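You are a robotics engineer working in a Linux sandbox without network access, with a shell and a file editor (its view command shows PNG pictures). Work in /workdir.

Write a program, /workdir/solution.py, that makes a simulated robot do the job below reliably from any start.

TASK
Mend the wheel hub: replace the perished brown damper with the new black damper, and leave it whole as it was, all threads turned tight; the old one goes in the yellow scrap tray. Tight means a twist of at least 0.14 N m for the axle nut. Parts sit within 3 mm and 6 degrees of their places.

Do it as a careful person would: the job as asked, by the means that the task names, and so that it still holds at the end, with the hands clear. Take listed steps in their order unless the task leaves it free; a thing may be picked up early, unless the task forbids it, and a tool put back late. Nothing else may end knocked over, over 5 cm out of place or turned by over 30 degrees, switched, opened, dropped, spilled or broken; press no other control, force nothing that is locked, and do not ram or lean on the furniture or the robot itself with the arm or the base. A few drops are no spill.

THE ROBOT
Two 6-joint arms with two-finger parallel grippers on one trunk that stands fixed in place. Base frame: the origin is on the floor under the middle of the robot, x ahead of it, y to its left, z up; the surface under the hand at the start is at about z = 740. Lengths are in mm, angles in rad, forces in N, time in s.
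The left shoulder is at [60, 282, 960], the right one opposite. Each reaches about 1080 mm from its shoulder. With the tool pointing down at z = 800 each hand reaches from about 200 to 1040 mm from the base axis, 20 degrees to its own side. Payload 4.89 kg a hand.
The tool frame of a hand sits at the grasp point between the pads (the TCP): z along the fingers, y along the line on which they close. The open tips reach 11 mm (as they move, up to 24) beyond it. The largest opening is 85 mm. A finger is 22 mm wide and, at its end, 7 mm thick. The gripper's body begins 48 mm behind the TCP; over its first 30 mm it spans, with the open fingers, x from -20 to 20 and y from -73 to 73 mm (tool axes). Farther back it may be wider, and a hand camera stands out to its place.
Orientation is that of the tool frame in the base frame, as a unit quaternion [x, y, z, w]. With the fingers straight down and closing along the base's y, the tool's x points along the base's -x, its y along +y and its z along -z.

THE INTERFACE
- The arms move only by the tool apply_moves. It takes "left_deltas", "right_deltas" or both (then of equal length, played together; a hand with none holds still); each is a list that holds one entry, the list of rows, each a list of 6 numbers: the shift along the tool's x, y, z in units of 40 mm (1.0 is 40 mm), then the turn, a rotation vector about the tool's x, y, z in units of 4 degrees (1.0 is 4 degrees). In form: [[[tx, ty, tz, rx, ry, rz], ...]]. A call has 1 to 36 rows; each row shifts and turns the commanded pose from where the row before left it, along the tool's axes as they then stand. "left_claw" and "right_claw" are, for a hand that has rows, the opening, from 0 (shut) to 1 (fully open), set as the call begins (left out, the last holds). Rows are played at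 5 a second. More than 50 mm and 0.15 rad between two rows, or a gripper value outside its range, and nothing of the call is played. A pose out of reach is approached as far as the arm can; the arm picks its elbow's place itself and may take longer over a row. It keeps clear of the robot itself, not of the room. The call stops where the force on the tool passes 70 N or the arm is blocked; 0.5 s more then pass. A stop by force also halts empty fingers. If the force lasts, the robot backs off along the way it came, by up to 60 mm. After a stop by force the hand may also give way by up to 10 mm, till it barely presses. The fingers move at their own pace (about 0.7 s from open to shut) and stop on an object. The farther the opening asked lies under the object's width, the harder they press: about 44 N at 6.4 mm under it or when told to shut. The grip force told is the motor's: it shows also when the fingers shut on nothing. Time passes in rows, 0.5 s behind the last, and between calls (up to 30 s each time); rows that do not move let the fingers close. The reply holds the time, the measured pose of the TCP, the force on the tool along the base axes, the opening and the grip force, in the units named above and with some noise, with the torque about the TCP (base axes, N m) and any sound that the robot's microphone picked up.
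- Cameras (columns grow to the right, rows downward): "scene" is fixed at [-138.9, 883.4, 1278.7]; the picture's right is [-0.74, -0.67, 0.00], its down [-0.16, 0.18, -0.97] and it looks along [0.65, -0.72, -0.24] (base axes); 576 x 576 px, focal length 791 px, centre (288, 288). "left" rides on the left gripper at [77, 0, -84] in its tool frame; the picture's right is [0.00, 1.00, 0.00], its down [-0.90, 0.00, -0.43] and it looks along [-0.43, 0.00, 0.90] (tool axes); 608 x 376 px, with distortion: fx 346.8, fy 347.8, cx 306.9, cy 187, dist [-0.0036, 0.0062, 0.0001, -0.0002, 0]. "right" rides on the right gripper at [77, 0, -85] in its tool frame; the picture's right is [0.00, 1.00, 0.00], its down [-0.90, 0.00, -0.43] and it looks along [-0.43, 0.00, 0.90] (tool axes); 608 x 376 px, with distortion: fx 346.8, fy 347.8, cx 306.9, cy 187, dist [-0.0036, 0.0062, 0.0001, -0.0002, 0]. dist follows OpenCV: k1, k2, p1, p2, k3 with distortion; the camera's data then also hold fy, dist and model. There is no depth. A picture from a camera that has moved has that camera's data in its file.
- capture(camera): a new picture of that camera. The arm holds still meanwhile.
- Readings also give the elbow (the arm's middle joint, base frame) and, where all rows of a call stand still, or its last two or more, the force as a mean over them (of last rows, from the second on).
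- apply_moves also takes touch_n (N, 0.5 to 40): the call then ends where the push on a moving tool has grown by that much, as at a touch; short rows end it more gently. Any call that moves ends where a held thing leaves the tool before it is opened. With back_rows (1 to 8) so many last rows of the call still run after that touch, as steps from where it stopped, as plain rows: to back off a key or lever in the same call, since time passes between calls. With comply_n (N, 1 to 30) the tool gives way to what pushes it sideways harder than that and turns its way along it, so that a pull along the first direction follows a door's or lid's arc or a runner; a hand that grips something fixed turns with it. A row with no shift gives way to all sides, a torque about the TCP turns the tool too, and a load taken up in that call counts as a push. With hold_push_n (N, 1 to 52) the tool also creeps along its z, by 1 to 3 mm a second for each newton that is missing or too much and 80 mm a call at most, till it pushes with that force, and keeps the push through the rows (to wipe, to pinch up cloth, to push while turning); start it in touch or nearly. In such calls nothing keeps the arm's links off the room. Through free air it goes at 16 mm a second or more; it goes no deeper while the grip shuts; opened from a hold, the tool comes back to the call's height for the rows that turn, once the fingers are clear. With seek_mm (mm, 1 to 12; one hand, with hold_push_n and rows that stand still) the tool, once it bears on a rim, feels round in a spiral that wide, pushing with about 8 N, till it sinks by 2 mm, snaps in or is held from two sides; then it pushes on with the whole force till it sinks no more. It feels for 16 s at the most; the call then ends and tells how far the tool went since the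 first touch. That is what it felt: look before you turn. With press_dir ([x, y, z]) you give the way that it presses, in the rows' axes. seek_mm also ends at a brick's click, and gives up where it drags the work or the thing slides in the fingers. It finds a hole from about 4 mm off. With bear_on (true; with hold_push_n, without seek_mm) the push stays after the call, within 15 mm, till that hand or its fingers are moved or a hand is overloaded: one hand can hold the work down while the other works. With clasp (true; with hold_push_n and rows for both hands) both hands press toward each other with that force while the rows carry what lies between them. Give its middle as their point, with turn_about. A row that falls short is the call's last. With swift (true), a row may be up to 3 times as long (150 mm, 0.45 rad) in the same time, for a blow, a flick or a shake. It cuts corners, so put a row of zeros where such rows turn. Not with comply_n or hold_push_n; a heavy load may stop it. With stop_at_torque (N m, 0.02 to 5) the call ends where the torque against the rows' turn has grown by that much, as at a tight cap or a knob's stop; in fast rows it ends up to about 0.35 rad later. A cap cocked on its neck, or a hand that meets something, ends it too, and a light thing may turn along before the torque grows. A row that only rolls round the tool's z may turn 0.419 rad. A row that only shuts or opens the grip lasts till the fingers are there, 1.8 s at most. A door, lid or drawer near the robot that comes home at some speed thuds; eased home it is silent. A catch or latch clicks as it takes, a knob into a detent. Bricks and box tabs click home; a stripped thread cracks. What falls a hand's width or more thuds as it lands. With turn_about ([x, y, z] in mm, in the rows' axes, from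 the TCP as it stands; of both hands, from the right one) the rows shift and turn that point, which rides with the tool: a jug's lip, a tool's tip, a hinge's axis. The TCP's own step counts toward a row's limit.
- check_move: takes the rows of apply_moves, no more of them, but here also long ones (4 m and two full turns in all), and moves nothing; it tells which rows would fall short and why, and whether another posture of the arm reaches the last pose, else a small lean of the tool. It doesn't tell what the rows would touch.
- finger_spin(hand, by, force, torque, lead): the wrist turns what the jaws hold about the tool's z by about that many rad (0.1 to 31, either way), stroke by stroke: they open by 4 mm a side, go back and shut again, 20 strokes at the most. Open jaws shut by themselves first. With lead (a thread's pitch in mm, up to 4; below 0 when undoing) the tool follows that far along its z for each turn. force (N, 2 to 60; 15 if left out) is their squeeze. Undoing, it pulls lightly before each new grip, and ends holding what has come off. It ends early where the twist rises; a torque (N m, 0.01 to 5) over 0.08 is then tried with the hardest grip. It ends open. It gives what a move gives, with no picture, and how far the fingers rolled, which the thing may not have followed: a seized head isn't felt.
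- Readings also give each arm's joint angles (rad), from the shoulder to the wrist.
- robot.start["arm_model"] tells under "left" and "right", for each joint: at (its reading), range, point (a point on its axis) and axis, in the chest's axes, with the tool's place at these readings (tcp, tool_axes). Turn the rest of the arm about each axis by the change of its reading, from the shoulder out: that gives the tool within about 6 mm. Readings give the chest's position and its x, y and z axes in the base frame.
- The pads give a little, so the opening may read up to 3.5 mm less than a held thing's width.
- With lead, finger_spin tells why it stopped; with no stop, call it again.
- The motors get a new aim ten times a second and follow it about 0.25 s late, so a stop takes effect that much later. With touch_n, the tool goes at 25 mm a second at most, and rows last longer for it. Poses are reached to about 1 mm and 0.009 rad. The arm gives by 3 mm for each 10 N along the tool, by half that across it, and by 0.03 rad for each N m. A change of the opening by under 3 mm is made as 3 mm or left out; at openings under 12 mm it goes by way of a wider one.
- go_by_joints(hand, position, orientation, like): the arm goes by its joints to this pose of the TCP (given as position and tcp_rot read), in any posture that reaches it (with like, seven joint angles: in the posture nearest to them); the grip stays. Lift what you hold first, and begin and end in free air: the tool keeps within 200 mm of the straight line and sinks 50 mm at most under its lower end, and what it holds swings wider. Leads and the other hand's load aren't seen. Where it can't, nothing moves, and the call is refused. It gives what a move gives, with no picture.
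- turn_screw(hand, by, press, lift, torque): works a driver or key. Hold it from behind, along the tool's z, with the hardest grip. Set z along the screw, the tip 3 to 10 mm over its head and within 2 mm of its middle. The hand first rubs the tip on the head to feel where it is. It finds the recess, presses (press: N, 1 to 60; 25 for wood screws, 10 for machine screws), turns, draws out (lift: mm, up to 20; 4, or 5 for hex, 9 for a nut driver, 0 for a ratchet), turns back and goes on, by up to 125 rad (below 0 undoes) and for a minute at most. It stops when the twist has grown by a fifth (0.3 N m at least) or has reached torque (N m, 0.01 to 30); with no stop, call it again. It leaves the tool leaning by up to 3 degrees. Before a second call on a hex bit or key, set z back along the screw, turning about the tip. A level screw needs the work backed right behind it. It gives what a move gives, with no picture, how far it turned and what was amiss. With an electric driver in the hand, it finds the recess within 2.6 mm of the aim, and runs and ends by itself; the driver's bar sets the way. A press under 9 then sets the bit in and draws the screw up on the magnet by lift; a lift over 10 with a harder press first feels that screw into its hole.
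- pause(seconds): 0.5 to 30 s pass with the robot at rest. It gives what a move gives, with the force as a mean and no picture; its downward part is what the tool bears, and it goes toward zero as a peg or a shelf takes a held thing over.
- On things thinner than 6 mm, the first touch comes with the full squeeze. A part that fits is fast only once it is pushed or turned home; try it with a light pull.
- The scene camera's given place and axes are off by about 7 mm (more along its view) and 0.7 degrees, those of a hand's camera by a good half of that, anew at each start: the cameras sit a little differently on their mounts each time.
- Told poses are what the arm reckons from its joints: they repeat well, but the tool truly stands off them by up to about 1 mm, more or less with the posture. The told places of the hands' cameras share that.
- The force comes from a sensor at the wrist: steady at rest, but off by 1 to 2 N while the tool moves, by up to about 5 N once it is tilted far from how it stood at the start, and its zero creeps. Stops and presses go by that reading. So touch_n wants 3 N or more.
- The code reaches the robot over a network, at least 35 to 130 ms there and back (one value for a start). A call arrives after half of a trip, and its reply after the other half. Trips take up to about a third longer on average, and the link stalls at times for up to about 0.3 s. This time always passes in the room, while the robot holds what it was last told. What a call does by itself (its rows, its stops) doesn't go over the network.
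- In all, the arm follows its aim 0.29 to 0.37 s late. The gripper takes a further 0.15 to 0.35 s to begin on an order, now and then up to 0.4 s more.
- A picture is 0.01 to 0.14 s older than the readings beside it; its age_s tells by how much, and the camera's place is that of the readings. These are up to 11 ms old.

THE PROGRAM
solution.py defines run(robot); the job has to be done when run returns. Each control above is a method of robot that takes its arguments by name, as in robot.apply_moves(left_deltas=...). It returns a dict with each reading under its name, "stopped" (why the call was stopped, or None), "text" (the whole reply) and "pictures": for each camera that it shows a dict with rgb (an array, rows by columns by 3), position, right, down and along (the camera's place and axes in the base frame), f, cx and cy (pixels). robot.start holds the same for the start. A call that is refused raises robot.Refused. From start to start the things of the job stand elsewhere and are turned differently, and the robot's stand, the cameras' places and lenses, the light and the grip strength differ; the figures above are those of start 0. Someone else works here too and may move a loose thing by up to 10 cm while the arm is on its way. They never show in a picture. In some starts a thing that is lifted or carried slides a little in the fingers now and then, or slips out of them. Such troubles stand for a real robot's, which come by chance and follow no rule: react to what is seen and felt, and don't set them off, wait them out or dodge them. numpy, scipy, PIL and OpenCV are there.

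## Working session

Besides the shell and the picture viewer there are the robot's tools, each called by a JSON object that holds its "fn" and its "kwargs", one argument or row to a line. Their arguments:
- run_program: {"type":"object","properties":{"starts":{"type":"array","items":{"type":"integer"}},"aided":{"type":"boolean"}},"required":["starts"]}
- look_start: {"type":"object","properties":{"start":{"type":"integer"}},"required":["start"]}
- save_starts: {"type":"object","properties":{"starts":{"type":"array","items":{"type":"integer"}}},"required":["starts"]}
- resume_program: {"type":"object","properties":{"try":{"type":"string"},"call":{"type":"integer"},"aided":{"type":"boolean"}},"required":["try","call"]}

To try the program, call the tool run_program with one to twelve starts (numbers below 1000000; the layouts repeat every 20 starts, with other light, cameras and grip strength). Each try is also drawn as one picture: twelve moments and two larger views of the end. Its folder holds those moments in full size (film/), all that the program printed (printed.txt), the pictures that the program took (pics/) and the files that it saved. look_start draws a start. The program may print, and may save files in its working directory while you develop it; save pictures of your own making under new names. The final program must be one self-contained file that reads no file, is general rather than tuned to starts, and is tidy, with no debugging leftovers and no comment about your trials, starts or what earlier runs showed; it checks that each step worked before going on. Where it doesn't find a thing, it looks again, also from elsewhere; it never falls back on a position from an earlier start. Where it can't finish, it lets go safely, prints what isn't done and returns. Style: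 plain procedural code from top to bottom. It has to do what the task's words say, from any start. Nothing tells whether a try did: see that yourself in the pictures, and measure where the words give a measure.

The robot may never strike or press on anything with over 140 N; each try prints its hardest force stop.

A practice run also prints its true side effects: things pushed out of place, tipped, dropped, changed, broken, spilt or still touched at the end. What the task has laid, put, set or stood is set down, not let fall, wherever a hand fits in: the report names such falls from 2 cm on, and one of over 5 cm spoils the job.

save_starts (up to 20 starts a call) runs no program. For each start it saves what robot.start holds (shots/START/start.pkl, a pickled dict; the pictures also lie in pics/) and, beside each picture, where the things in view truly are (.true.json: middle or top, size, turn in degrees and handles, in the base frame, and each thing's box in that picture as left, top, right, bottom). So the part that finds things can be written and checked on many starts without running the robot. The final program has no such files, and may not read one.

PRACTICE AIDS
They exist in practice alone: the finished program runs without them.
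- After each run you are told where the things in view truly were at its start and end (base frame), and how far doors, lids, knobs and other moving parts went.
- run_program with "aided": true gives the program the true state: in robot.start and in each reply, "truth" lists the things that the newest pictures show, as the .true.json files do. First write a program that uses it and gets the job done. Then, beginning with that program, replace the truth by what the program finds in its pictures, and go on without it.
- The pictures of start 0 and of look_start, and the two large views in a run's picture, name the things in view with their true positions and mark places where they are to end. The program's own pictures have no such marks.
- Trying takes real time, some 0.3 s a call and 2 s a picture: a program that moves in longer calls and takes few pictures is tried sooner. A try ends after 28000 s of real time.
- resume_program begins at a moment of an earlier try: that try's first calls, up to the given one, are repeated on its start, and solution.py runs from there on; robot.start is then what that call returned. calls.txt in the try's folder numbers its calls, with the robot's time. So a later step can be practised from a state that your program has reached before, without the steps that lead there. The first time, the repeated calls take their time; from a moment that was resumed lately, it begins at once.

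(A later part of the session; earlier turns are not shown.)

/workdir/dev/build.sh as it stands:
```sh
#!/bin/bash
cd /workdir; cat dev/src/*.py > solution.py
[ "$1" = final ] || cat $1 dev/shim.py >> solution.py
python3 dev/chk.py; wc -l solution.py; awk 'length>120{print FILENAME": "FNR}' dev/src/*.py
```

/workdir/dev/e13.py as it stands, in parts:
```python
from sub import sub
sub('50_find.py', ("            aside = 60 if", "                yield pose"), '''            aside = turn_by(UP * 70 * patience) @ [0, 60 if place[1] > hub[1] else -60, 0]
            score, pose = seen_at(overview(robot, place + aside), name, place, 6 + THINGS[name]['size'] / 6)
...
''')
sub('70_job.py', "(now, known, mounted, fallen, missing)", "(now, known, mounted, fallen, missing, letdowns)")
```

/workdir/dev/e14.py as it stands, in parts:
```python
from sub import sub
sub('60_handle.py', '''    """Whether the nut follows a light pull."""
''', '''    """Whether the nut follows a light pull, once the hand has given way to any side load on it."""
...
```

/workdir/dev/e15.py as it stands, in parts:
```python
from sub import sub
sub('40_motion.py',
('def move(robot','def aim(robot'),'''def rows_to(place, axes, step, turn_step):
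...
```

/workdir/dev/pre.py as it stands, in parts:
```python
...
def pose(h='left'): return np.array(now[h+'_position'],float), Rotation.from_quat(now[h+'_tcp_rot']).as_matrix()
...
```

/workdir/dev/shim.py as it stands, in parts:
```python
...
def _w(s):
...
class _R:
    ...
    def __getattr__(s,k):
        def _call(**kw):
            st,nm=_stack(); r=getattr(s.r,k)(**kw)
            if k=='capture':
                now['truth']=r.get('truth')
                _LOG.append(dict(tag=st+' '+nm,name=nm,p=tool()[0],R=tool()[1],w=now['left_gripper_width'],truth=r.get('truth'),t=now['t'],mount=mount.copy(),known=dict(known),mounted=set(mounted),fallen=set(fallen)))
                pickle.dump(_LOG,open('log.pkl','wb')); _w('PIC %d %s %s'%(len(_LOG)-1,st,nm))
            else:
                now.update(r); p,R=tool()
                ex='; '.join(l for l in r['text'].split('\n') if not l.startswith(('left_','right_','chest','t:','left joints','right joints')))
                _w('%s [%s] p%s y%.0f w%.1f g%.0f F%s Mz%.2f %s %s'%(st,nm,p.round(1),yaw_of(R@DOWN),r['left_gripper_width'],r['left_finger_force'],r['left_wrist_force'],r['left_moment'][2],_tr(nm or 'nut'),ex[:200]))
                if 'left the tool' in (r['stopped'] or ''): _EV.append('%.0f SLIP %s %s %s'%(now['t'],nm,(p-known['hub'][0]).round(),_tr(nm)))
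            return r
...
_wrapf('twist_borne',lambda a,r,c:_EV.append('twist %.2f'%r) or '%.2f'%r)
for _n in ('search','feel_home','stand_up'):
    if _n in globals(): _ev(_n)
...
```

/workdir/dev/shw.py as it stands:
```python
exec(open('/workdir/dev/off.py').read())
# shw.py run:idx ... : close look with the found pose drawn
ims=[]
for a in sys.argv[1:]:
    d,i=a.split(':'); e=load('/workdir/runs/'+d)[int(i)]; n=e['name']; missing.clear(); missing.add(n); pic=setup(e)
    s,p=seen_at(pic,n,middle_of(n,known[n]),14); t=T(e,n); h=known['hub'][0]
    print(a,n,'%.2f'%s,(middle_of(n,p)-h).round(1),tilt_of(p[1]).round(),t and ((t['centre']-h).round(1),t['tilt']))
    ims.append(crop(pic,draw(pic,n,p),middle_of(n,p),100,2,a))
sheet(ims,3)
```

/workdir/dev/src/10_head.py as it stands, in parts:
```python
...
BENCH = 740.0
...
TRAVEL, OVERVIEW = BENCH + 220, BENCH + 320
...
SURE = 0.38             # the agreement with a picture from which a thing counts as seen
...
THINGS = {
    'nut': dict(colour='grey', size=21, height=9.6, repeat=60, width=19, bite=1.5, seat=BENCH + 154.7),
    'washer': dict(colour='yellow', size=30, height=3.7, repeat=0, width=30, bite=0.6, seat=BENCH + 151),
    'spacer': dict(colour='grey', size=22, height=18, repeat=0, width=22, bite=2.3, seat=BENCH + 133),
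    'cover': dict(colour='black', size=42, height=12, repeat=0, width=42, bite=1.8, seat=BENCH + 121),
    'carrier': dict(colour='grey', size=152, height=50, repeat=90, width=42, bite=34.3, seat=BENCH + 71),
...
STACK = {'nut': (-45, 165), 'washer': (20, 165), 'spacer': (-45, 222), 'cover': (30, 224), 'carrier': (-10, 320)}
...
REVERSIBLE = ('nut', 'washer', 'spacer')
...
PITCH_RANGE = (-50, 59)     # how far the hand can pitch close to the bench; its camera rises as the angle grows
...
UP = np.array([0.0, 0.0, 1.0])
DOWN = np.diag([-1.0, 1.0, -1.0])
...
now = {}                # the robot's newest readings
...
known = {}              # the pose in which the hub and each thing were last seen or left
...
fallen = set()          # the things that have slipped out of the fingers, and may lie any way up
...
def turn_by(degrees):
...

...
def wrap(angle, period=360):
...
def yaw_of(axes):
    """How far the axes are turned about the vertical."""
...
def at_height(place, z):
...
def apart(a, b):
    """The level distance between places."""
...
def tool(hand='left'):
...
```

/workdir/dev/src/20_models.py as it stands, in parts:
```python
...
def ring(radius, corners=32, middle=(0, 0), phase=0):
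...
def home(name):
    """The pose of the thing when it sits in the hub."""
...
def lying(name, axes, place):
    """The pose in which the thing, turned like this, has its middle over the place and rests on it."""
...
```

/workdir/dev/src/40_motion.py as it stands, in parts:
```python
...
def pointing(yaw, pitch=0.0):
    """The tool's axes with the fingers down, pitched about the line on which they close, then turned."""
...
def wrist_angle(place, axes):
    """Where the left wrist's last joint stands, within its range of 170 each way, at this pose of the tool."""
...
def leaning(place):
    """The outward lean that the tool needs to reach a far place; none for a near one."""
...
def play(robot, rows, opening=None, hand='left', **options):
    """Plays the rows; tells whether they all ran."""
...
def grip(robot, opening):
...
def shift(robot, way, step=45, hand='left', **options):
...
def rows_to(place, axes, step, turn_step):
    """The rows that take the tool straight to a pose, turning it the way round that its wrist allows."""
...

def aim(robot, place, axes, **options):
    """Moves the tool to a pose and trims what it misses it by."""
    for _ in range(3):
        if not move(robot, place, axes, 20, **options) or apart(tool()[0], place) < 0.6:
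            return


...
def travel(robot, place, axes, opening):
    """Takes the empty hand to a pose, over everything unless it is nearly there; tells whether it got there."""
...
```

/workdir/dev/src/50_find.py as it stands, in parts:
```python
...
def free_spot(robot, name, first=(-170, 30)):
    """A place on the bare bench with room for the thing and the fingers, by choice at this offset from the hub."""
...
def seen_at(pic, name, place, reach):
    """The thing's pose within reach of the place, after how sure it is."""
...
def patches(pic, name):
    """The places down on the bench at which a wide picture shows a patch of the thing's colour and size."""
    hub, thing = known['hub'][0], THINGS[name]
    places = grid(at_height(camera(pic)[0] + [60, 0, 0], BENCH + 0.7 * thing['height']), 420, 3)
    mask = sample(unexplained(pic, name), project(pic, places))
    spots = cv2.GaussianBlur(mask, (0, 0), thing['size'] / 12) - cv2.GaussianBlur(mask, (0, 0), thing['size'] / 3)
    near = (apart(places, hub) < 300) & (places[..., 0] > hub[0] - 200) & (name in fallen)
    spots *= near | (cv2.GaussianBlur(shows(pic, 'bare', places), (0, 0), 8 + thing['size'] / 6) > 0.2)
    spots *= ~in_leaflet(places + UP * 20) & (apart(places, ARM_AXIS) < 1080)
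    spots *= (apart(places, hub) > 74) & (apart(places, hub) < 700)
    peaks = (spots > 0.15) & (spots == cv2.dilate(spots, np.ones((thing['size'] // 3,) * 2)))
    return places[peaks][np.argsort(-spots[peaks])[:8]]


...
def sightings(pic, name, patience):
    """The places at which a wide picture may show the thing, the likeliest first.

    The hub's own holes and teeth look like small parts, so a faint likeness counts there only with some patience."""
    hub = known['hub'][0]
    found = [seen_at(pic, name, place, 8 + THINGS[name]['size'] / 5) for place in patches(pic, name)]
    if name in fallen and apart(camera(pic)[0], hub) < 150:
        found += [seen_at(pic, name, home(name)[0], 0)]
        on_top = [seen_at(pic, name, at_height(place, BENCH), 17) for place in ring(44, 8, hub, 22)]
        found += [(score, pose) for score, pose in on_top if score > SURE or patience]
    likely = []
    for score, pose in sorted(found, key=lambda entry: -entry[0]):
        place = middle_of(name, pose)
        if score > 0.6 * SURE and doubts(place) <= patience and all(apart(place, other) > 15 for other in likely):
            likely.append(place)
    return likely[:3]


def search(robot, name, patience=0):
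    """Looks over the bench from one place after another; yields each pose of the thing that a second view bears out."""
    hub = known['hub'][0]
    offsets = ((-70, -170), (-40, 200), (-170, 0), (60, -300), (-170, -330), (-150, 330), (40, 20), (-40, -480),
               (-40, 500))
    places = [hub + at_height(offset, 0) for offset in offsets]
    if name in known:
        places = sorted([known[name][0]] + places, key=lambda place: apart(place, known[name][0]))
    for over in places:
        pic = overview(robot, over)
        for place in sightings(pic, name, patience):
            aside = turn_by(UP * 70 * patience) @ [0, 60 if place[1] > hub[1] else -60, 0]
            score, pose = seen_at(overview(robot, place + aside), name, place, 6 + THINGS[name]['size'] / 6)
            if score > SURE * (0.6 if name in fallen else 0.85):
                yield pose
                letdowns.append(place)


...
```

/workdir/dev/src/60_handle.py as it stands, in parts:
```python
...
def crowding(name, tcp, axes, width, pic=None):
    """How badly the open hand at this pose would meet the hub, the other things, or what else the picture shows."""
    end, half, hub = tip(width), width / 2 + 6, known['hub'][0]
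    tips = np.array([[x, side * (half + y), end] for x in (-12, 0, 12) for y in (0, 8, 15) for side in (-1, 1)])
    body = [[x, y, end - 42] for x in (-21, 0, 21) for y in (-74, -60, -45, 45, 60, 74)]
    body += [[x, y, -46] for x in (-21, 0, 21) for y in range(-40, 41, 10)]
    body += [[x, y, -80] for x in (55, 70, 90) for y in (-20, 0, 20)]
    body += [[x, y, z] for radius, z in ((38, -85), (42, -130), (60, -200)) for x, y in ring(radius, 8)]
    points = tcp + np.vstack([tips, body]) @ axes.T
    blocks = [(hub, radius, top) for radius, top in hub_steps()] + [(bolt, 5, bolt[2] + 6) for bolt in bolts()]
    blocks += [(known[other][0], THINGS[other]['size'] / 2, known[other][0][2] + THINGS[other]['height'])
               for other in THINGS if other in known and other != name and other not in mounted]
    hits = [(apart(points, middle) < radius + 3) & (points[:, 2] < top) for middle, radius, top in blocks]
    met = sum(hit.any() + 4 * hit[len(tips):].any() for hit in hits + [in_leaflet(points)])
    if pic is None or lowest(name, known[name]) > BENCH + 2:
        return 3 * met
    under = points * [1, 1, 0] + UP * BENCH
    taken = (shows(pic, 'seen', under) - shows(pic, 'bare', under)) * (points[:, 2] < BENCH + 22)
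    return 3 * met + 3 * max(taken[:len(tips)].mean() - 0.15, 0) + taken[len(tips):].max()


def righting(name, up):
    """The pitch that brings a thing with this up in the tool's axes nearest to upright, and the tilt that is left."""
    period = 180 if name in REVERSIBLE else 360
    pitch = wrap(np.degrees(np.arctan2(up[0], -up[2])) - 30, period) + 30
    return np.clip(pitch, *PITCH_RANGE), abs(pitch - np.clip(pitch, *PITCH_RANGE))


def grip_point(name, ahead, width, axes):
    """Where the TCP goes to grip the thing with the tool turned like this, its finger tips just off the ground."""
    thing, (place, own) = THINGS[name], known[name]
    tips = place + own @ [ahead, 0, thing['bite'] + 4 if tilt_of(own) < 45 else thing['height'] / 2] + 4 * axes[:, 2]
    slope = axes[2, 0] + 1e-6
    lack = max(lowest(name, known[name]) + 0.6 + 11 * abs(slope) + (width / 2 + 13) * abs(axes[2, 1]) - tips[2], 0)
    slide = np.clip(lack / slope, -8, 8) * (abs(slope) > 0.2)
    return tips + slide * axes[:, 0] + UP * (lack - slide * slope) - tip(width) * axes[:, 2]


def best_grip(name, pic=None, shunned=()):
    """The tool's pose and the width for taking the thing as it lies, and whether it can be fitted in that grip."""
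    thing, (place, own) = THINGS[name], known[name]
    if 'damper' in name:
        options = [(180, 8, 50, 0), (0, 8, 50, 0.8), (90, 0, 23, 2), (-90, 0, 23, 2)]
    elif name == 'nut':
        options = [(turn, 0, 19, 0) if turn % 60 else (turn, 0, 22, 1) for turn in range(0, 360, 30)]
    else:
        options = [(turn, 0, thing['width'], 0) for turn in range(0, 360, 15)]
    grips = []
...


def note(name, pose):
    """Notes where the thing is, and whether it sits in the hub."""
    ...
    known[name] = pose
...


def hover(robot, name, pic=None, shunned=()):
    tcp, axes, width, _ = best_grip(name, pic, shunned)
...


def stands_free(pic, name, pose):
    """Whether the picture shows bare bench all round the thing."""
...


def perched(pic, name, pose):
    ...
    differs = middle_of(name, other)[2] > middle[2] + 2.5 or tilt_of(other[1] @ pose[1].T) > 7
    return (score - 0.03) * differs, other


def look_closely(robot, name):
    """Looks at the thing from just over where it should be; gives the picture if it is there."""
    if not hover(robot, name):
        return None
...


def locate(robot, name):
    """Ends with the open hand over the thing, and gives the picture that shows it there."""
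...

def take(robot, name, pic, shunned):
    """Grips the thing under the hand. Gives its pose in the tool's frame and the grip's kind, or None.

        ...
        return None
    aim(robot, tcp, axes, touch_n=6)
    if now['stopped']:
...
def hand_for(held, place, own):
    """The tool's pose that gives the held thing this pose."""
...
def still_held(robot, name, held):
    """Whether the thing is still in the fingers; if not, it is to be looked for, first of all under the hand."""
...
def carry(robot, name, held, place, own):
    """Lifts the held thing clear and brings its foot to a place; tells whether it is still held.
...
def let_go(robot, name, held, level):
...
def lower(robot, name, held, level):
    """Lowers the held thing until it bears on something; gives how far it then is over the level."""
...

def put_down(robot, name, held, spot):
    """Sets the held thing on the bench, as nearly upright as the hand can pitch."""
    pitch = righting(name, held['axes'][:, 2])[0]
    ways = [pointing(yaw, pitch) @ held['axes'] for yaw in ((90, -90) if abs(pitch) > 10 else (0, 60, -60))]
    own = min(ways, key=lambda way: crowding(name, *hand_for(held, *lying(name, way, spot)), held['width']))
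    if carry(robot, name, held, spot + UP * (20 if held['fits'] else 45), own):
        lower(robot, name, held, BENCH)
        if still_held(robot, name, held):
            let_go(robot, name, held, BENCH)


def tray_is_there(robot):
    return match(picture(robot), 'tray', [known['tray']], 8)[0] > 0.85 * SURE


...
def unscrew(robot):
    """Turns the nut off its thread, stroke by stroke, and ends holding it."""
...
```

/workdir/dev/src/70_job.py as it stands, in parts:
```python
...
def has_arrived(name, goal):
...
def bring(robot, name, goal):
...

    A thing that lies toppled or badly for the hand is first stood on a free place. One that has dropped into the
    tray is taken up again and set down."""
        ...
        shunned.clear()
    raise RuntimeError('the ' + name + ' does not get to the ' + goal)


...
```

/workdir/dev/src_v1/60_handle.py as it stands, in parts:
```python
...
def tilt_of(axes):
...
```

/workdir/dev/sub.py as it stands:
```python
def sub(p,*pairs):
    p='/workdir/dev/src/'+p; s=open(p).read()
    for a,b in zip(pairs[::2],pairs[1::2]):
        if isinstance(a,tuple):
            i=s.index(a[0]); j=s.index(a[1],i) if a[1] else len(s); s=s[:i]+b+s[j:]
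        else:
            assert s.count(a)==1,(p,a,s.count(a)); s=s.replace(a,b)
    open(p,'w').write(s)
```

View /tmp/m.png

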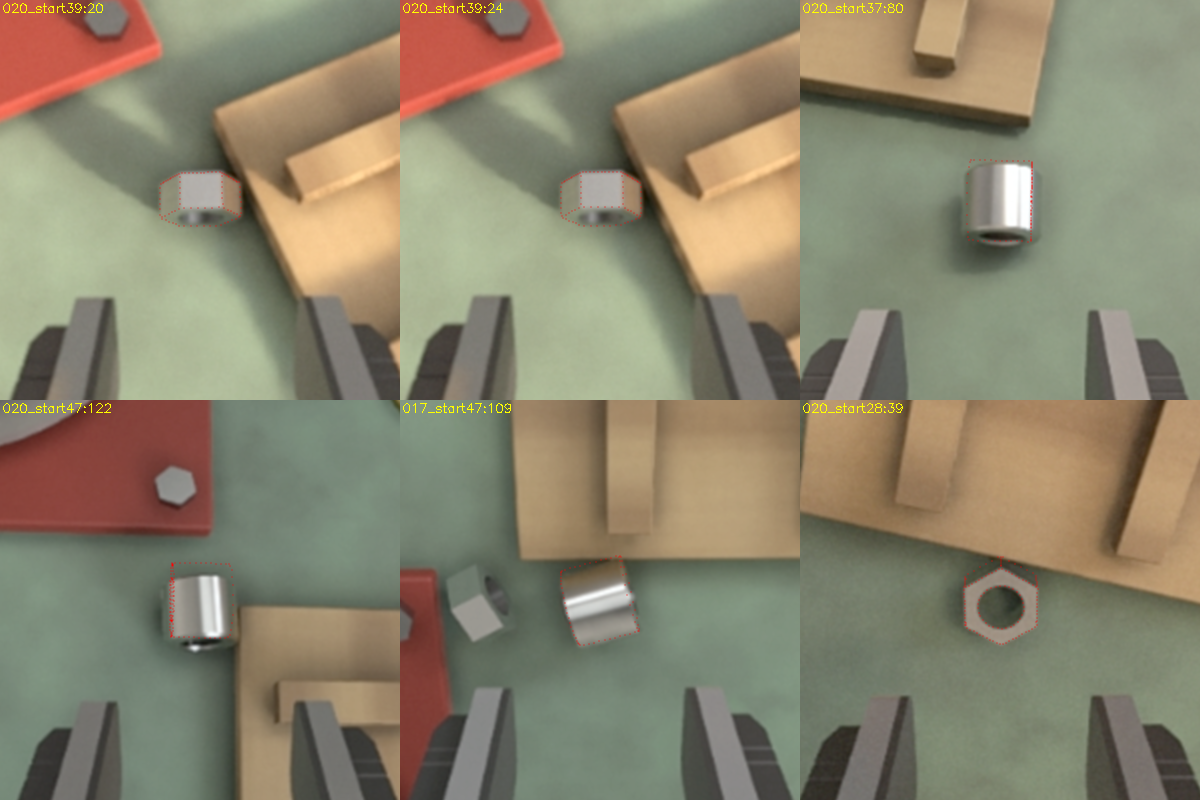

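```bash
cd /workdir/dev; cat > e16.py <<'E'
from sub import sub
sub('40_motion.py',
'''def aim(robot''','''def can_reach(robot, place, axes):
    return 'short' not in robot.check_move(left_deltas=[rows_to(place, axes, 200, 30)])['text']


def aim(robot''')
sub('50_find.py',
"(apart(places, hub) < 700)","(apart(places, hub + [0, 40, 0]) < 510)",
'''    The hub's own holes and teeth look like small parts, so a faint likeness counts there only with some patience."""''',
'''    The hub's own holes and teeth look like toppled parts, so such a likeness counts there only with some patience."""''',
"17) for place in ring(44, 8, hub, 22)]","21) for place in ring(52, 10, hub)]",
"if score > SURE or patience]","if patience or score > 0.8 * SURE and abs(pose[1][2, 2]) > 0.7]",
"(-40, -480),\n               (-40, 500))","(-40, 450))")
sub('60_handle.py',
"3 * max(taken[:len(tips)].mean() - 0.15, 0)","6 * max(taken[:len(tips)].mean() - 0.15, 0)",
('def righting','def grip_point'),'''def righting(name, up):
    """The pitch that brings a thing with this up in the tool's axes nearest to upright, and the tilt that is left.

    A thing that leans only a little rights itself."""
    pitch = wrap(np.degrees(np.arctan2(up[0], -up[2])) - 30, 180 if name in REVERSIBLE else 360) + 30
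    pitch *= abs(pitch) > 25 and abs(up[1]) < 0.7
    return np.clip(pitch, *PITCH_RANGE), abs(pitch - np.clip(pitch, *PITCH_RANGE))


''',
('def best_grip','def note'),'''def grip_options(name):
    """The ways to grip a thing, in its own axes: the tool's turn, its shift, the width, and how awkward that is."""
    thing = THINGS[name]
    if 'damper' in name:
        options = [(180, 8, 50, 0), (0, 8, 50, 0.8), (90, 0, 23, 2), (-90, 0, 23, 2)]
    elif name == 'nut':
        options = [(turn, 0, 19, 0) if turn % 60 else (turn, 0, 22, 1) for turn in range(0, 360, 30)]
    else:
        options = [(turn, 0, thing['width'], 0) for turn in range(0, 360, 15)]
    by_the_faces = [(turn_by([turn, 0, 0]), 0, thing['height'], 2.5 + (name == 'nut')) for turn in (90, -90)]
    return [(pointing(turn), *rest) for turn, *rest in options] + by_the_faces


def best_grip(robot, name, pic=None, shunned=()):
    """The tool's pose and the width for taking the thing as it lies, and whether it can be fitted in that grip."""
    (place, own), grips = known[name], []
    for turn, ahead, width, awkward in grip_options(name):
        across = own @ turn[:, 1]
        if abs(across[2]) > 0.9:
            continue
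        level = np.cross(UP, across) / np.hypot(*across[:2])
        for pitch in (0,) if name in mounted else (0, 20, 40) if pic is None else (0, 20, 40, -35, -50):
            axes = leaning(place) @ np.c_[level, across, np.cross(level, across)] @ turn_by([0, pitch, 0])
            tcp = grip_point(name, ahead, width, axes)
            fits = width == THINGS[name]['width'] and tilt_of(axes @ DOWN) < 3 and tilt_of(own) < 3
            if name == 'new damper':
                fits = fits and abs(wrist_angle(home(name)[0], home(name)[1] @ turn)) < 160
            cost = awkward + 1.5 * (not fits) + abs(yaw_of(axes @ DOWN)) / 200 + abs(pitch) / 60
            cost += 20 * across[2] ** 2 + (name != 'old damper') * righting(name, own[:, 2] @ axes)[1] / 20
            cost += 20 * (abs(wrist_angle(tcp, axes)) > 164 - abs(pitch) / 2) + crowding(name, tcp, axes, width, pic)
            cost += sum(2 * (np.trace(axes.T @ other) > 2.7) + (abs(across @ other[:, 1]) > 0.9) for other in shunned)
            grips.append((cost, tcp, axes, width, fits))
    grips = [entry[1:] for entry in sorted(grips, key=lambda entry: entry[0])[:12]]
    return next((each for each in grips if can_reach(robot, *each[:2])), grips[0])


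''',
('def hover','def stands_free'),'''def hover(robot, tcp, axes, width):
    """Brings the open hand to just before a grip."""
    return travel(robot, tcp - axes[:, 2] * min(70, TRAVEL - tcp[2]), axes, width + 12)


''',
"(score - 0.03) * differs","(score - 0.07) * differs",
"if not hover(robot, name):","if not hover(robot, *best_grip(robot, name)[:3]):",
('def take','    aim(robot, tcp, axes, touch_n=6)'),'''def take(robot, name, tcp, axes, width, fits):
    """Grips the thing. Gives its pose in the tool's frame and the grip's kind, or None.

    The washer is so thin that the finger tips first feel their way down to its foot."""
    before = tcp - axes[:, 2] * (min(THINGS[name]['height'] + 8, 30) if fits else 45)
    if not (hover(robot, tcp, axes, width) and move(robot, before, axes, 20)):
        return None
''',
('def put_down','def tray_is_there'),'''def put_down(robot, name, held, spot):
    """Sets the held thing on the bench, as nearly upright as the hand can pitch."""
    pitch, ways = righting(name, held['axes'][:, 2])[0], []
    for yaw in (-90, 90, -60, 60, 0) if pitch else (0, 60, -60):
        own = pointing(yaw, pitch) @ held['axes']
        hand = hand_for(held, *lying(name, own, spot))
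        ways.append((crowding(name, *hand, held['width']) + 100 * (not can_reach(robot, *hand)), own))
    if carry(robot, name, held, spot + UP * (20 if held['fits'] else 45), min(ways, key=lambda way: way[0])[1]):
        lower(robot, name, held, BENCH)
        if still_held(robot, name, held):
            let_go(robot, name, held, BENCH)


''')
sub('70_job.py',
('    A thing that lies toppled','    raise RuntimeError(\'the \' + name + \' does not get'),'''    A thing that lies toppled or badly for the hand is first stood on a free place. One that seems to have dropped
    into the hub is felt for there, and one that has dropped into the tray is taken up again and set down."""
    shunned, spots = [], {'bench': free_spot(robot, name, STACK[name])} if goal == 'bench' else {}
    dropped = False
    for _ in range(20):
        pic = locate(robot, name)
        if has_arrived(name, goal) and not (dropped and len(shunned) < 4):
            fallen.discard(name)
            return
        tcp, axes, width, fits = best_grip(robot, name, pic, shunned)
        stop = goal if goal == 'tray' or fits else 'aside'
        if stop == 'aside' and stop not in spots:
            spots[stop] = free_spot(robot, name)
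            continue
        held = take(robot, name, tcp, axes, width, fits)
        if held is None:
            shunned.append(axes)
            shift(robot, -40 * tool()[1][:, 2], 20)
            continue
        if name == 'nut' and name in mounted and goal == 'bench':
            unscrew(robot)
        if name in mounted and goal == 'hub':
            grip(robot, width + 12)
        elif stop in spots:
            put_down(robot, name, held, spots[stop])
        elif not (put_in_tray if goal == 'tray' else put_in_hub)(robot, name, held):
            put_down(robot, name, held, free_spot(robot, name))
        dropped = goal != 'bench' and name in missing
        shunned.clear()
''')
E
python3 e16.py
python3 - <<'E'
s=open('/workdir/dev/shim.py').read()
s=s.replace("            if k=='capture':","            if k=='check_move':\n                if 'short' in r['text']: _w('CHECK %s %s'%(st,r['text'][22:90]))\n            elif k=='capture':")
open('/workdir/dev/shim.py','w').write(s)
E
cat > x_slip.py <<'E'
# ---- practice only: let things go on the way and go on with the job
_move=move; _RNG={}
_P={'nut':.12,'washer':.05,'spacer':.14,'cover':.1,'carrier':.1,'old damper':.2,'new damper':.2}
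def move(robot, place, axes, step=45, **options):
    f=sys._getframe(1)
    if f.f_code.co_name=='carry':
        rng=_RNG.setdefault('r',np.random.default_rng(int(np.asarray(robot.start['pictures']['left']['rgb']).sum())))
        n,held=f.f_locals['name'],f.f_locals['held']
        if held['fits'] and _RNG.get(n,0)<2 and place[2]>tool()[0][2]-5 and rng.random()<1.5*_P[n]:
            _RNG[n]=_RNG.get(n,0)+1
            rows=rows_to(place,axes,step,8); k=rng.integers(1,len(rows)+1)
            if play(robot,rows[:k]):
                play(robot,(rows[k:k+2] if place[2]<tool()[0][2]+5 else [])+[[0]*6]*2,held['width']+12)
                _EV.append('%.0f DROP %s %s'%(now['t'],n[:3],(tool()[0]-known['hub'][0]).round().astype(int).tolist()))
            return False
    return _move(robot,place,axes,step,**options)
E
sed -i "s/for _n in ('search','feel_home','stand_up'):/for _n in ('feel_home',):/" shim.py
./build.sh dev/x_slip.py
```

```text
1343 solution.py
dev/src/50_find.py: 132
```

```bash
cd /workdir/dev; cat > e17.py <<'E'
from sub import sub
sub('50_find.py',
('        on_top = [','    likely = []'),'''        for place in ring(52, 10, hub):
            score, pose = seen_at(pic, name, at_height(place, BENCH), 21)
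            if patience or score > 0.8 * SURE and abs(pose[1][2, 2]) > 0.7:
                found.append((score, pose))
''')
E
python3 e17.py; ./build.sh dev/x_slip.py
```

```text
1345 solution.py
```

{"fn": "run_program", "kwargs": {
  "starts": [48,49,50,51,53,54,56,57,59,62],
  "aided": true
}}

```text
start 48: the program ran to its end; ended at 760 s after 499 calls; force stops 0; side effects: none; picture: runs/022_start48/film.png
truly, at the start (base frame, mm): black damper middle [307.0, -97.0, 753.0], turned 128.0 degrees; sprocket carrier middle [437.0, 205.0, 836.0], turned -90.0 degrees; dust cover middle [437.0, 205.0, 867.0], turned -90.0 degrees; axle spacer middle [437.0, 205.0, 882.0], turned -90.0 degrees; thick washer middle [437.0, 205.0, 893.0], turned -90.0 degrees; axle nut middle [437.0, 205.0, 900.0], turned -90.0 degrees; hub scrap top [436.0, 1.0, 744.0], turned -10.0 degrees; yellow scrap tray middle [436.0, 1.0, 757.0], turned -10.0 degrees; green roller middle [452.0, -300.0, 758.0], turned -90.0 degrees; leaflet middle [662.0, 325.0, 873.0], turned -91.0 degrees; green roller middle [387.0, -300.0, 758.0], turned -90.0 degrees
truly, at the end (base frame, mm): sprocket carrier middle [438.0, 205.0, 836.0], turned -90.0 degrees; dust cover middle [437.0, 205.0, 867.0], turned -90.0 degrees; axle spacer middle [437.0, 205.0, 882.0], turned -90.0 degrees; thick washer middle [437.0, 205.0, 893.0], turned 87.0 degrees; axle nut middle [437.0, 205.0, 900.0], turned 67.0 degrees; perished brown damper middle [436.0, 5.0, 756.0], turned -99.0 degrees; hub scrap top [436.0, -1.0, 744.0], turned -11.0 degrees; leaflet middle [662.0, 325.0, 873.0], turned -91.0 degrees; yellow scrap tray middle [436.0, -1.0, 757.0], turned -11.0 degrees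; ribbed board middle [297.0, 405.0, 748.0], turned -90.0 degrees; leaflet middle [686.0, -535.0, 873.0], turned -90.0 degrees; green roller middle [452.0, -370.0, 758.0], turned -90.0 degrees
The hub is mended and its nut is tight.
t 759.8 147 DROP nut [-43, 155, 212]; 173 DROP was [21, 165, 209]; 281 DROP old [-2, -157, 141]; 359 DROP new [0, -46, 140]; 542 feel_home spacer; 592 DROP nut [-43, 150, 193]; twist 0.27

start 49: the program ran to its end; ended at 907 s after 580 calls; force stops 1, the hardest at 74 N; side effects: none; picture: runs/022_start49/film.png
truly, at the start (base frame, mm): black damper middle [591.0, -185.0, 753.0], turned 173.0 degrees; sprocket carrier middle [787.0, 5.0, 836.0], turned -90.0 degrees; dust cover middle [787.0, 5.0, 867.0], turned -90.0 degrees; axle spacer middle [787.0, 5.0, 882.0], turned -90.0 degrees; thick washer middle [787.0, 5.0, 893.0], turned -90.0 degrees; axle nut middle [787.0, 5.0, 900.0], turned -90.0 degrees; hub scrap top [795.0, -181.0, 744.0], turned 44.0 degrees; ribbed board middle [647.0, 205.0, 748.0], turned -90.0 degrees
truly, at the end (base frame, mm): black damper middle [787.0, -33.0, 815.0], turned -90.0 degrees; sprocket carrier middle [787.0, 5.0, 836.0], turned -90.0 degrees; dust cover middle [787.0, 5.0, 867.0], turned -34.0 degrees; axle spacer middle [787.0, 5.0, 882.0], turned -84.0 degrees; thick washer middle [787.0, 5.0, 893.0], turned -90.0 degrees; axle nut middle [787.0, 5.0, 900.0], turned 58.0 degrees; perished brown damper middle [797.0, -181.0, 757.0], turned 137.0 degrees; hub scrap top [795.0, -181.0, 744.0], turned 44.0 degrees; leaflet middle [1005.0, 92.0, 873.0], turned -87.0 degrees; yellow scrap tray middle [795.0, -181.0, 757.0], turned 44.0 degrees; ribbed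 board middle [647.0, 205.0, 748.0], turned -90.0 degrees
The hub is mended and its nut is tight.
t 907.2 211 DROP cov [0, 0, 160]; 235 DROP cov [30, 224, 212]; 289 DROP old [0, -46, 121]; twist 0.23

start 50: the program ran to its end; ended at 923 s after 649 calls; force stops 0; side effects: none; picture: runs/022_start50/film.png
truly, at the start (base frame, mm): black damper middle [690.0, -158.0, 753.0], turned -48.0 degrees; sprocket carrier middle [787.0, 105.0, 836.0], turned -90.0 degrees; dust cover middle [787.0, 105.0, 867.0], turned -90.0 degrees; axle spacer middle [787.0, 105.0, 882.0], turned -90.0 degrees; thick washer middle [787.0, 105.0, 893.0], turned -90.0 degrees; axle nut middle [787.0, 105.0, 900.0], turned -90.0 degrees; hub scrap top [827.0, -145.0, 744.0], turned -90.0 degrees; ribbed board middle [647.0, 305.0, 748.0], turned -90.0 degrees
truly, at the end (base frame, mm): sprocket carrier middle [787.0, 105.0, 836.0], turned -90.0 degrees; dust cover middle [787.0, 105.0, 867.0], turned -63.0 degrees; axle spacer middle [787.0, 105.0, 882.0], turned -90.0 degrees; thick washer middle [788.0, 105.0, 893.0], turned -91.0 degrees; axle nut middle [787.0, 105.0, 900.0], turned -11.0 degrees; perished brown damper middle [825.0, -146.0, 757.0], turned 89.0 degrees; hub scrap top [827.0, -145.0, 744.0], turned -90.0 degrees; leaflet middle [998.0, 146.0, 873.0], turned -90.0 degrees; ribbed board middle [647.0, 305.0, 748.0], turned -90.0 degrees; yellow scrap tray middle [827.0, -145.0, 757.0], turned -90.0 degrees
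The hub is mended and its nut is tight.
t 923.1 191 DROP spa [0, -1, 177]; 292 DROP old [0, -45, 115]; 330 DROP old [23, -232, 145]; 449 DROP car [0, 0, 244]; 494 DROP cov [1, 0, 211]; 630 DROP cov [-1, 0, 210]; 678 DROP spa [-24, 112, 212]; 747 DROP nut [-47, 166, 100]; twist 0.23

start 51: the program ran to its end; ended at 768 s after 569 calls; force stops 0; side effects: none; picture: runs/022_start51/film.png
truly, at the start (base frame, mm): black damper middle [520.0, 183.0, 753.0], turned -145.0 degrees; sprocket carrier middle [487.0, 305.0, 836.0], turned -90.0 degrees; dust cover middle [487.0, 305.0, 867.0], turned -90.0 degrees; axle spacer middle [487.0, 305.0, 882.0], turned -90.0 degrees; thick washer middle [487.0, 305.0, 893.0], turned -90.0 degrees; axle nut middle [487.0, 305.0, 900.0], turned -90.0 degrees; hub scrap top [394.0, 51.0, 744.0], turned 170.0 degrees; ribbed board middle [347.0, 505.0, 748.0], turned -90.0 degrees; leaflet middle [704.0, 359.0, 873.0], turned -93.0 degrees; yellow scrap tray middle [394.0, 51.0, 757.0], turned 170.0 degrees
truly, at the end (base frame, mm): sprocket carrier middle [487.0, 304.0, 836.0], turned -90.0 degrees; dust cover middle [487.0, 305.0, 867.0], turned -89.0 degrees; axle spacer middle [487.0, 305.0, 882.0], turned -90.0 degrees; thick washer middle [487.0, 305.0, 893.0], turned -91.0 degrees; axle nut middle [487.0, 305.0, 900.0], turned 133.0 degrees; perished brown damper middle [393.0, 56.0, 756.0], turned -150.0 degrees; hub scrap top [394.0, 51.0, 744.0], turned 170.0 degrees; leaflet middle [704.0, 359.0, 873.0], turned -93.0 degrees; ribbed board middle [347.0, 505.0, 748.0], turned -90.0 degrees; yellow scrap tray middle [394.0, 51.0, 757.0], turned 170.0 degrees; white slide middle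 [352.0, -585.0, 757.0], turned 0.0 degrees; ramp plate middle [499.0, -635.0, 764.0], turned -65.0 degrees; white slide middle [352.0, -635.0, 757.0], turned 0.0 degrees
The hub is mended and its nut is tight.
t 768.4 163 DROP was [20, 165, 208]; 258 DROP old [0, -46, 128]; 529 DROP cov [0, 1, 210]; 586 DROP was [19, 164, 190]; twist 0.25

start 53: the program ran to its end; ended at 620 s after 432 calls; force stops 0; side effects: none; picture: runs/022_start53/film.png
truly, at the start (base frame, mm): black damper middle [280.0, 213.0, 753.0], turned -27.0 degrees; sprocket carrier middle [437.0, 255.0, 836.0], turned -90.0 degrees; dust cover middle [437.0, 255.0, 867.0], turned -90.0 degrees; axle spacer middle [437.0, 255.0, 882.0], turned -90.0 degrees; thick washer middle [437.0, 255.0, 893.0], turned -90.0 degrees; axle nut middle [437.0, 255.0, 900.0], turned -90.0 degrees; hub scrap top [305.0, -16.0, 744.0], turned 63.0 degrees; ribbed board middle [297.0, 455.0, 748.0], turned -90.0 degrees; yellow scrap tray middle [305.0, -16.0, 757.0], turned 63.0 degrees; leaflet middle [681.0, 398.0, 873.0], turned -89.0 degrees
truly, at the end (base frame, mm): black damper middle [437.0, 217.0, 815.0], turned -90.0 degrees; black damper middle [475.0, 255.0, 815.0], turned 0.0 degrees; black damper middle [399.0, 255.0, 815.0], turned 180.0 degrees; sprocket carrier middle [442.0, 272.0, 899.0], turned -109.0 degrees; dust cover middle [467.0, 478.0, 746.0], turned -29.0 degrees; axle spacer middle [392.0, 476.0, 749.0], turned -91.0 degrees; thick washer middle [458.0, 420.0, 742.0], turned -90.0 degrees; axle nut middle [393.0, 419.0, 745.0], turned -90.0 degrees; perished brown damper middle [305.0, -16.0, 756.0], turned 148.0 degrees; hub scrap top [305.0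, -16.0, 744.0], turned 63.0 degrees; steel plate middle [356.0, 875.0, 758.0], turned -75.0 degrees; webbed pressure plate middle [508.0, 875.0, 760.0], turned -70.0 degrees; steel plate board middle [432.0, 945.0, 748.0], turned -90.0 degrees; ribbed board middle [297.0, 455.0, 748.0], turned -90.0 degrees; leaflet middle [686.0, -485.0, 873.0], turned -90.0 degrees; steel plate middle [356.0, 1015.0, 758.0], turned -85.0 degrees
Stopped: the carrier was not found. Not done: fit the carrier, fit the cover, fit the spacer, fit the washer, fit the nut, tighten the nut.
t 619.5 143 DROP nut [-1, 0, 212]; 175 DROP nut [0, 0, 212]; 250 DROP spa [0, 0, 177]; 318 DROP car [0, 0, 243]; 375 DROP old [-123, -243, 142]; 466 DROP car [0, 0, 243]

start 54: the program ran to its end; ended at 720 s after 509 calls; force stops 0; side effects: none; picture: runs/022_start54/film.png
truly, at the start (base frame, mm): black damper middle [596.0, -85.0, 753.0], turned -164.0 degrees; sprocket carrier middle [737.0, 55.0, 836.0], turned -90.0 degrees; dust cover middle [737.0, 55.0, 867.0], turned -90.0 degrees; axle spacer middle [737.0, 55.0, 882.0], turned -90.0 degrees; thick washer middle [737.0, 55.0, 893.0], turned -90.0 degrees; axle nut middle [737.0, 55.0, 900.0], turned -90.0 degrees; hub scrap top [777.0, -195.0, 744.0], turned -90.0 degrees; ribbed board middle [597.0, 255.0, 748.0], turned -90.0 degrees
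truly, at the end (base frame, mm): sprocket carrier middle [738.0, 55.0, 836.0], turned -90.0 degrees; dust cover middle [737.0, 55.0, 867.0], turned -30.0 degrees; axle spacer middle [737.0, 55.0, 882.0], turned -89.0 degrees; thick washer middle [737.0, 56.0, 893.0], turned -90.0 degrees; axle nut middle [737.0, 55.0, 900.0], turned 60.0 degrees; perished brown damper middle [777.0, -195.0, 756.0], turned -95.0 degrees; hub scrap top [779.0, -196.0, 744.0], turned -90.0 degrees; leaflet middle [939.0, 216.0, 873.0], turned -90.0 degrees; ribbed board middle [597.0, 255.0, 748.0], turned -90.0 degrees; yellow scrap tray middle [779.0, -196.0, 757.0], turned -90.0 degrees
The hub is mended and its nut is tight.
t 719.7 269 DROP old [23, -218, 144]; 357 DROP new [-150, -143, 90]; 424 DROP new [-171, 44, 131]; twist 0.25

start 56: the program ran to its end; ended at 1172 s after 850 calls; force stops 0; side effects: none; picture: runs/022_start56/film.png
truly, at the start (base frame, mm): black damper middle [553.0, 46.0, 753.0], turned -37.0 degrees; sprocket carrier middle [737.0, 55.0, 836.0], turned -90.0 degrees; dust cover middle [737.0, 55.0, 867.0], turned -90.0 degrees; axle spacer middle [737.0, 55.0, 882.0], turned -90.0 degrees; thick washer middle [737.0, 55.0, 893.0], turned -90.0 degrees; axle nut middle [737.0, 55.0, 900.0], turned -90.0 degrees; hub scrap top [777.0, -195.0, 744.0], turned -90.0 degrees; green roller middle [622.0, -450.0, 758.0], turned -90.0 degrees; green roller middle [687.0, -450.0, 758.0], turned -90.0 degrees; green roller middle [752.0, -450.0, 758.0], turned -90.0 degrees; green roller middle [622.0, -520.0, 758.0], turned -90.0 degrees; roller board middle [687.0, -485.0, 746.0], turned -90.0 degrees; yellow scrap tray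 middle [777.0, -195.0, 757.0], turned -90.0 degrees; green roller middle [687.0, -520.0, 758.0], turned -90.0 degrees; ribbed board middle [597.0, 255.0, 748.0], turned -90.0 degrees; green roller middle [752.0, -520.0, 758.0], turned -90.0 degrees
truly, at the end (base frame, mm): sprocket carrier middle [737.0, 56.0, 836.0], turned -90.0 degrees; dust cover middle [738.0, 55.0, 867.0], turned -29.0 degrees; axle spacer middle [737.0, 55.0, 882.0], turned -90.0 degrees; thick washer middle [738.0, 55.0, 893.0], turned -90.0 degrees; axle nut middle [737.0, 55.0, 900.0], turned 15.0 degrees; perished brown damper middle [775.0, -195.0, 757.0], turned 174.0 degrees; hub scrap top [777.0, -195.0, 744.0], turned -90.0 degrees; leaflet middle [963.0, 202.0, 873.0], turned -85.0 degrees; ribbed board middle [597.0, 255.0, 748.0], turned -90.0 degrees; yellow scrap tray middle [777.0, -195.0, 757.0], turned -90.0 degrees
The hub is mended and its nut is tight.
t 1171.5 213 DROP cov [0, 0, 161]; 262 DROP car [0, 0, 224]; 291 DROP car [0, 0, 166]; 354 DROP old [-1, -46, 115]; 419 DROP new [-101, -27, 224]; 776 SLIP new damper [-171.   30.  224.] T[615.0, 150.0] z733.0 y-151 t101; 932 DROP spa [-45, 223, 45]; 979 DROP was [20, 166, 152]; 1018 DROP nut [-44, 165, 193]; twist 0.24

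start 57: the program ran to its end; ended at 814 s after 486 calls; force stops 0; side effects: none; picture: runs/022_start57/film.png
truly, at the start (base frame, mm): black damper middle [495.0, 110.0, 753.0], turned -118.0 degrees; sprocket carrier middle [487.0, 305.0, 836.0], turned -90.0 degrees; dust cover middle [487.0, 305.0, 867.0], turned -90.0 degrees; axle spacer middle [487.0, 305.0, 882.0], turned -90.0 degrees; thick washer middle [487.0, 305.0, 893.0], turned -90.0 degrees; axle nut middle [487.0, 305.0, 900.0], turned -90.0 degrees; hub scrap top [324.0, 211.0, 744.0], turned 9.0 degrees; leaflet middle [694.0, 435.0, 873.0], turned -90.0 degrees; ribbed board middle [347.0, 505.0, 748.0], turned -90.0 degrees; green roller middle [502.0, -200.0, 758.0], turned -90.0 degrees; green roller middle [437.0, -200.0, 758.0], turned -90.0 degrees; green roller middle [372.0, -200.0, 758.0], turned -90.0 degrees
truly, at the end (base frame, mm): black damper middle [495.0, 110.0, 753.0], turned -118.0 degrees; black damper middle [525.0, 305.0, 815.0], turned 0.0 degrees; black damper middle [487.0, 343.0, 815.0], turned 90.0 degrees; black damper middle [449.0, 305.0, 815.0], turned -180.0 degrees; sprocket carrier middle [512.0, 627.0, 765.0], turned -90.0 degrees; dust cover middle [517.0, 530.0, 746.0], turned -45.0 degrees; axle spacer middle [431.0, 654.0, 749.0], turned -72.0 degrees; thick washer middle [507.0, 472.0, 742.0], turned -90.0 degrees; axle nut middle [442.0, 471.0, 745.0], turned 150.0 degrees; perished brown damper middle [487.0, 267.0, 823.0], turned -90.0 degrees; hub scrap top [324.0, 211.0, 744.0], turned 9.0 degrees; ribbed board middle [347.0, 505.0, 748.0], turned -90.0 degrees; leaflet middle [716.0, 434.0, 873.0], turned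 -88.0 degrees; white slide middle [352.0, -585.0, 757.0], turned 0.0 degrees; ramp plate middle [499.0, -635.0, 764.0], turned -65.0 degrees; white slide middle [352.0, -635.0, 757.0], turned 0.0 degrees
Stopped: the old damper was not found. Not done: put the old damper in the tray, fit the new damper, fit the carrier, fit the cover, fit the spacer, fit the washer, fit the nut, tighten the nut.
t 814.0 182 DROP spa [-17, 83, 213]; 262 DROP old [0, -46, 128]

start 59: the program ran to its end; ended at 922 s after 659 calls; force stops 0; side effects: none; picture: runs/022_start59/film.png
truly, at the start (base frame, mm): black damper middle [501.0, 68.0, 753.0], turned -163.0 degrees; sprocket carrier middle [637.0, 55.0, 836.0], turned -90.0 degrees; dust cover middle [637.0, 55.0, 867.0], turned -90.0 degrees; axle spacer middle [637.0, 55.0, 882.0], turned -90.0 degrees; thick washer middle [637.0, 55.0, 893.0], turned -90.0 degrees; axle nut middle [637.0, 55.0, 900.0], turned -90.0 degrees; hub scrap top [548.0, -228.0, 744.0], turned 78.0 degrees; ribbed board middle [497.0, 255.0, 748.0], turned -90.0 degrees; leaflet middle [848.0, 116.0, 873.0], turned -88.0 degrees
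truly, at the end (base frame, mm): sprocket carrier middle [636.0, 55.0, 836.0], turned -90.0 degrees; dust cover middle [637.0, 55.0, 867.0], turned -31.0 degrees; axle spacer middle [637.0, 55.0, 882.0], turned -115.0 degrees; thick washer middle [637.0, 55.0, 893.0], turned -138.0 degrees; axle nut middle [637.0, 55.0, 900.0], turned 57.0 degrees; perished brown damper middle [547.0, -229.0, 757.0], turned 169.0 degrees; hub scrap top [548.0, -230.0, 744.0], turned 79.0 degrees; leaflet middle [848.0, 116.0, 873.0], turned -88.0 degrees; yellow scrap tray middle [548.0, -230.0, 757.0], turned 79.0 degrees; green roller middle [522.0, -520.0, 758.0], turned -90.0 degrees; green roller middle [522.0, -450.0, 758.0], turned -90.0 degrees
The hub is mended and its nut is tight.
t 921.7 195 DROP spa [-44, 222, 211]; 222 DROP cov [0, 0, 195]; 271 DROP car [0, 1, 204]; 362 DROP new [-29, -35, 225]; 478 DROP car [-9, 317, 131]; 534 SLIP cover [ 32. 222. 168.] T[670.0, 274.0] z740.0 y-31 t0; 580 SLIP spacer [-45. 230. 138.] T[592.0, 284.0] z740.0 y-123 t0; 599 DROP spa [-45, 229, 138]; 644 DROP was [19, 166, 96]; 666 SLIP washer [  4.  40. 209.] T[648.0, 151.0] z739.0 y-96 t24; 740 DROP was [0, 0, 209]; twist 0.29

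start 62: the program ran to its end; ended at 631 s after 438 calls; force stops 0; side effects: none; picture: runs/022_start62/film.png
truly, at the start (base frame, mm): black damper middle [287.0, 210.0, 753.0], turned 114.0 degrees; sprocket carrier middle [437.0, 305.0, 836.0], turned -90.0 degrees; dust cover middle [437.0, 305.0, 867.0], turned -90.0 degrees; axle spacer middle [437.0, 305.0, 882.0], turned -90.0 degrees; thick washer middle [437.0, 305.0, 893.0], turned -90.0 degrees; axle nut middle [437.0, 305.0, 900.0], turned -90.0 degrees; hub scrap top [459.0, 136.0, 744.0], turned -92.0 degrees; yellow scrap tray middle [459.0, 136.0, 757.0], turned -92.0 degrees; ribbed board middle [297.0, 505.0, 748.0], turned -90.0 degrees; green roller middle [452.0, -200.0, 758.0], turned -90.0 degrees; leaflet middle [671.0, 336.0, 873.0], turned -90.0 degrees
truly, at the end (base frame, mm): sprocket carrier middle [437.0, 306.0, 836.0], turned -90.0 degrees; dust cover middle [437.0, 305.0, 867.0], turned -30.0 degrees; axle spacer middle [437.0, 306.0, 882.0], turned -60.0 degrees; thick washer middle [438.0, 305.0, 893.0], turned -90.0 degrees; axle nut middle [437.0, 305.0, 900.0], turned 177.0 degrees; perished brown damper middle [459.0, 137.0, 756.0], turned 6.0 degrees; hub scrap top [456.0, 136.0, 744.0], turned -91.0 degrees; leaflet middle [671.0, 336.0, 873.0], turned -90.0 degrees; yellow scrap tray middle [456.0, 136.0, 757.0], turned -91.0 degrees; ribbed board middle [297.0, 505.0, 748.0], turned -90.0 degrees; ramp plate middle [449.0, -635.0, 764.0], turned -65.0 degrees; leaflet middle [686.0, -435.0, 873.0], turned -90.0 degrees
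The hub is mended and its nut is tight.
t 631.3 243 DROP car [-17, 312, 243]; 274 DROP old [15, -168, 141]; 438 DROP spa [0, 0, 212]; twist 0.29
```

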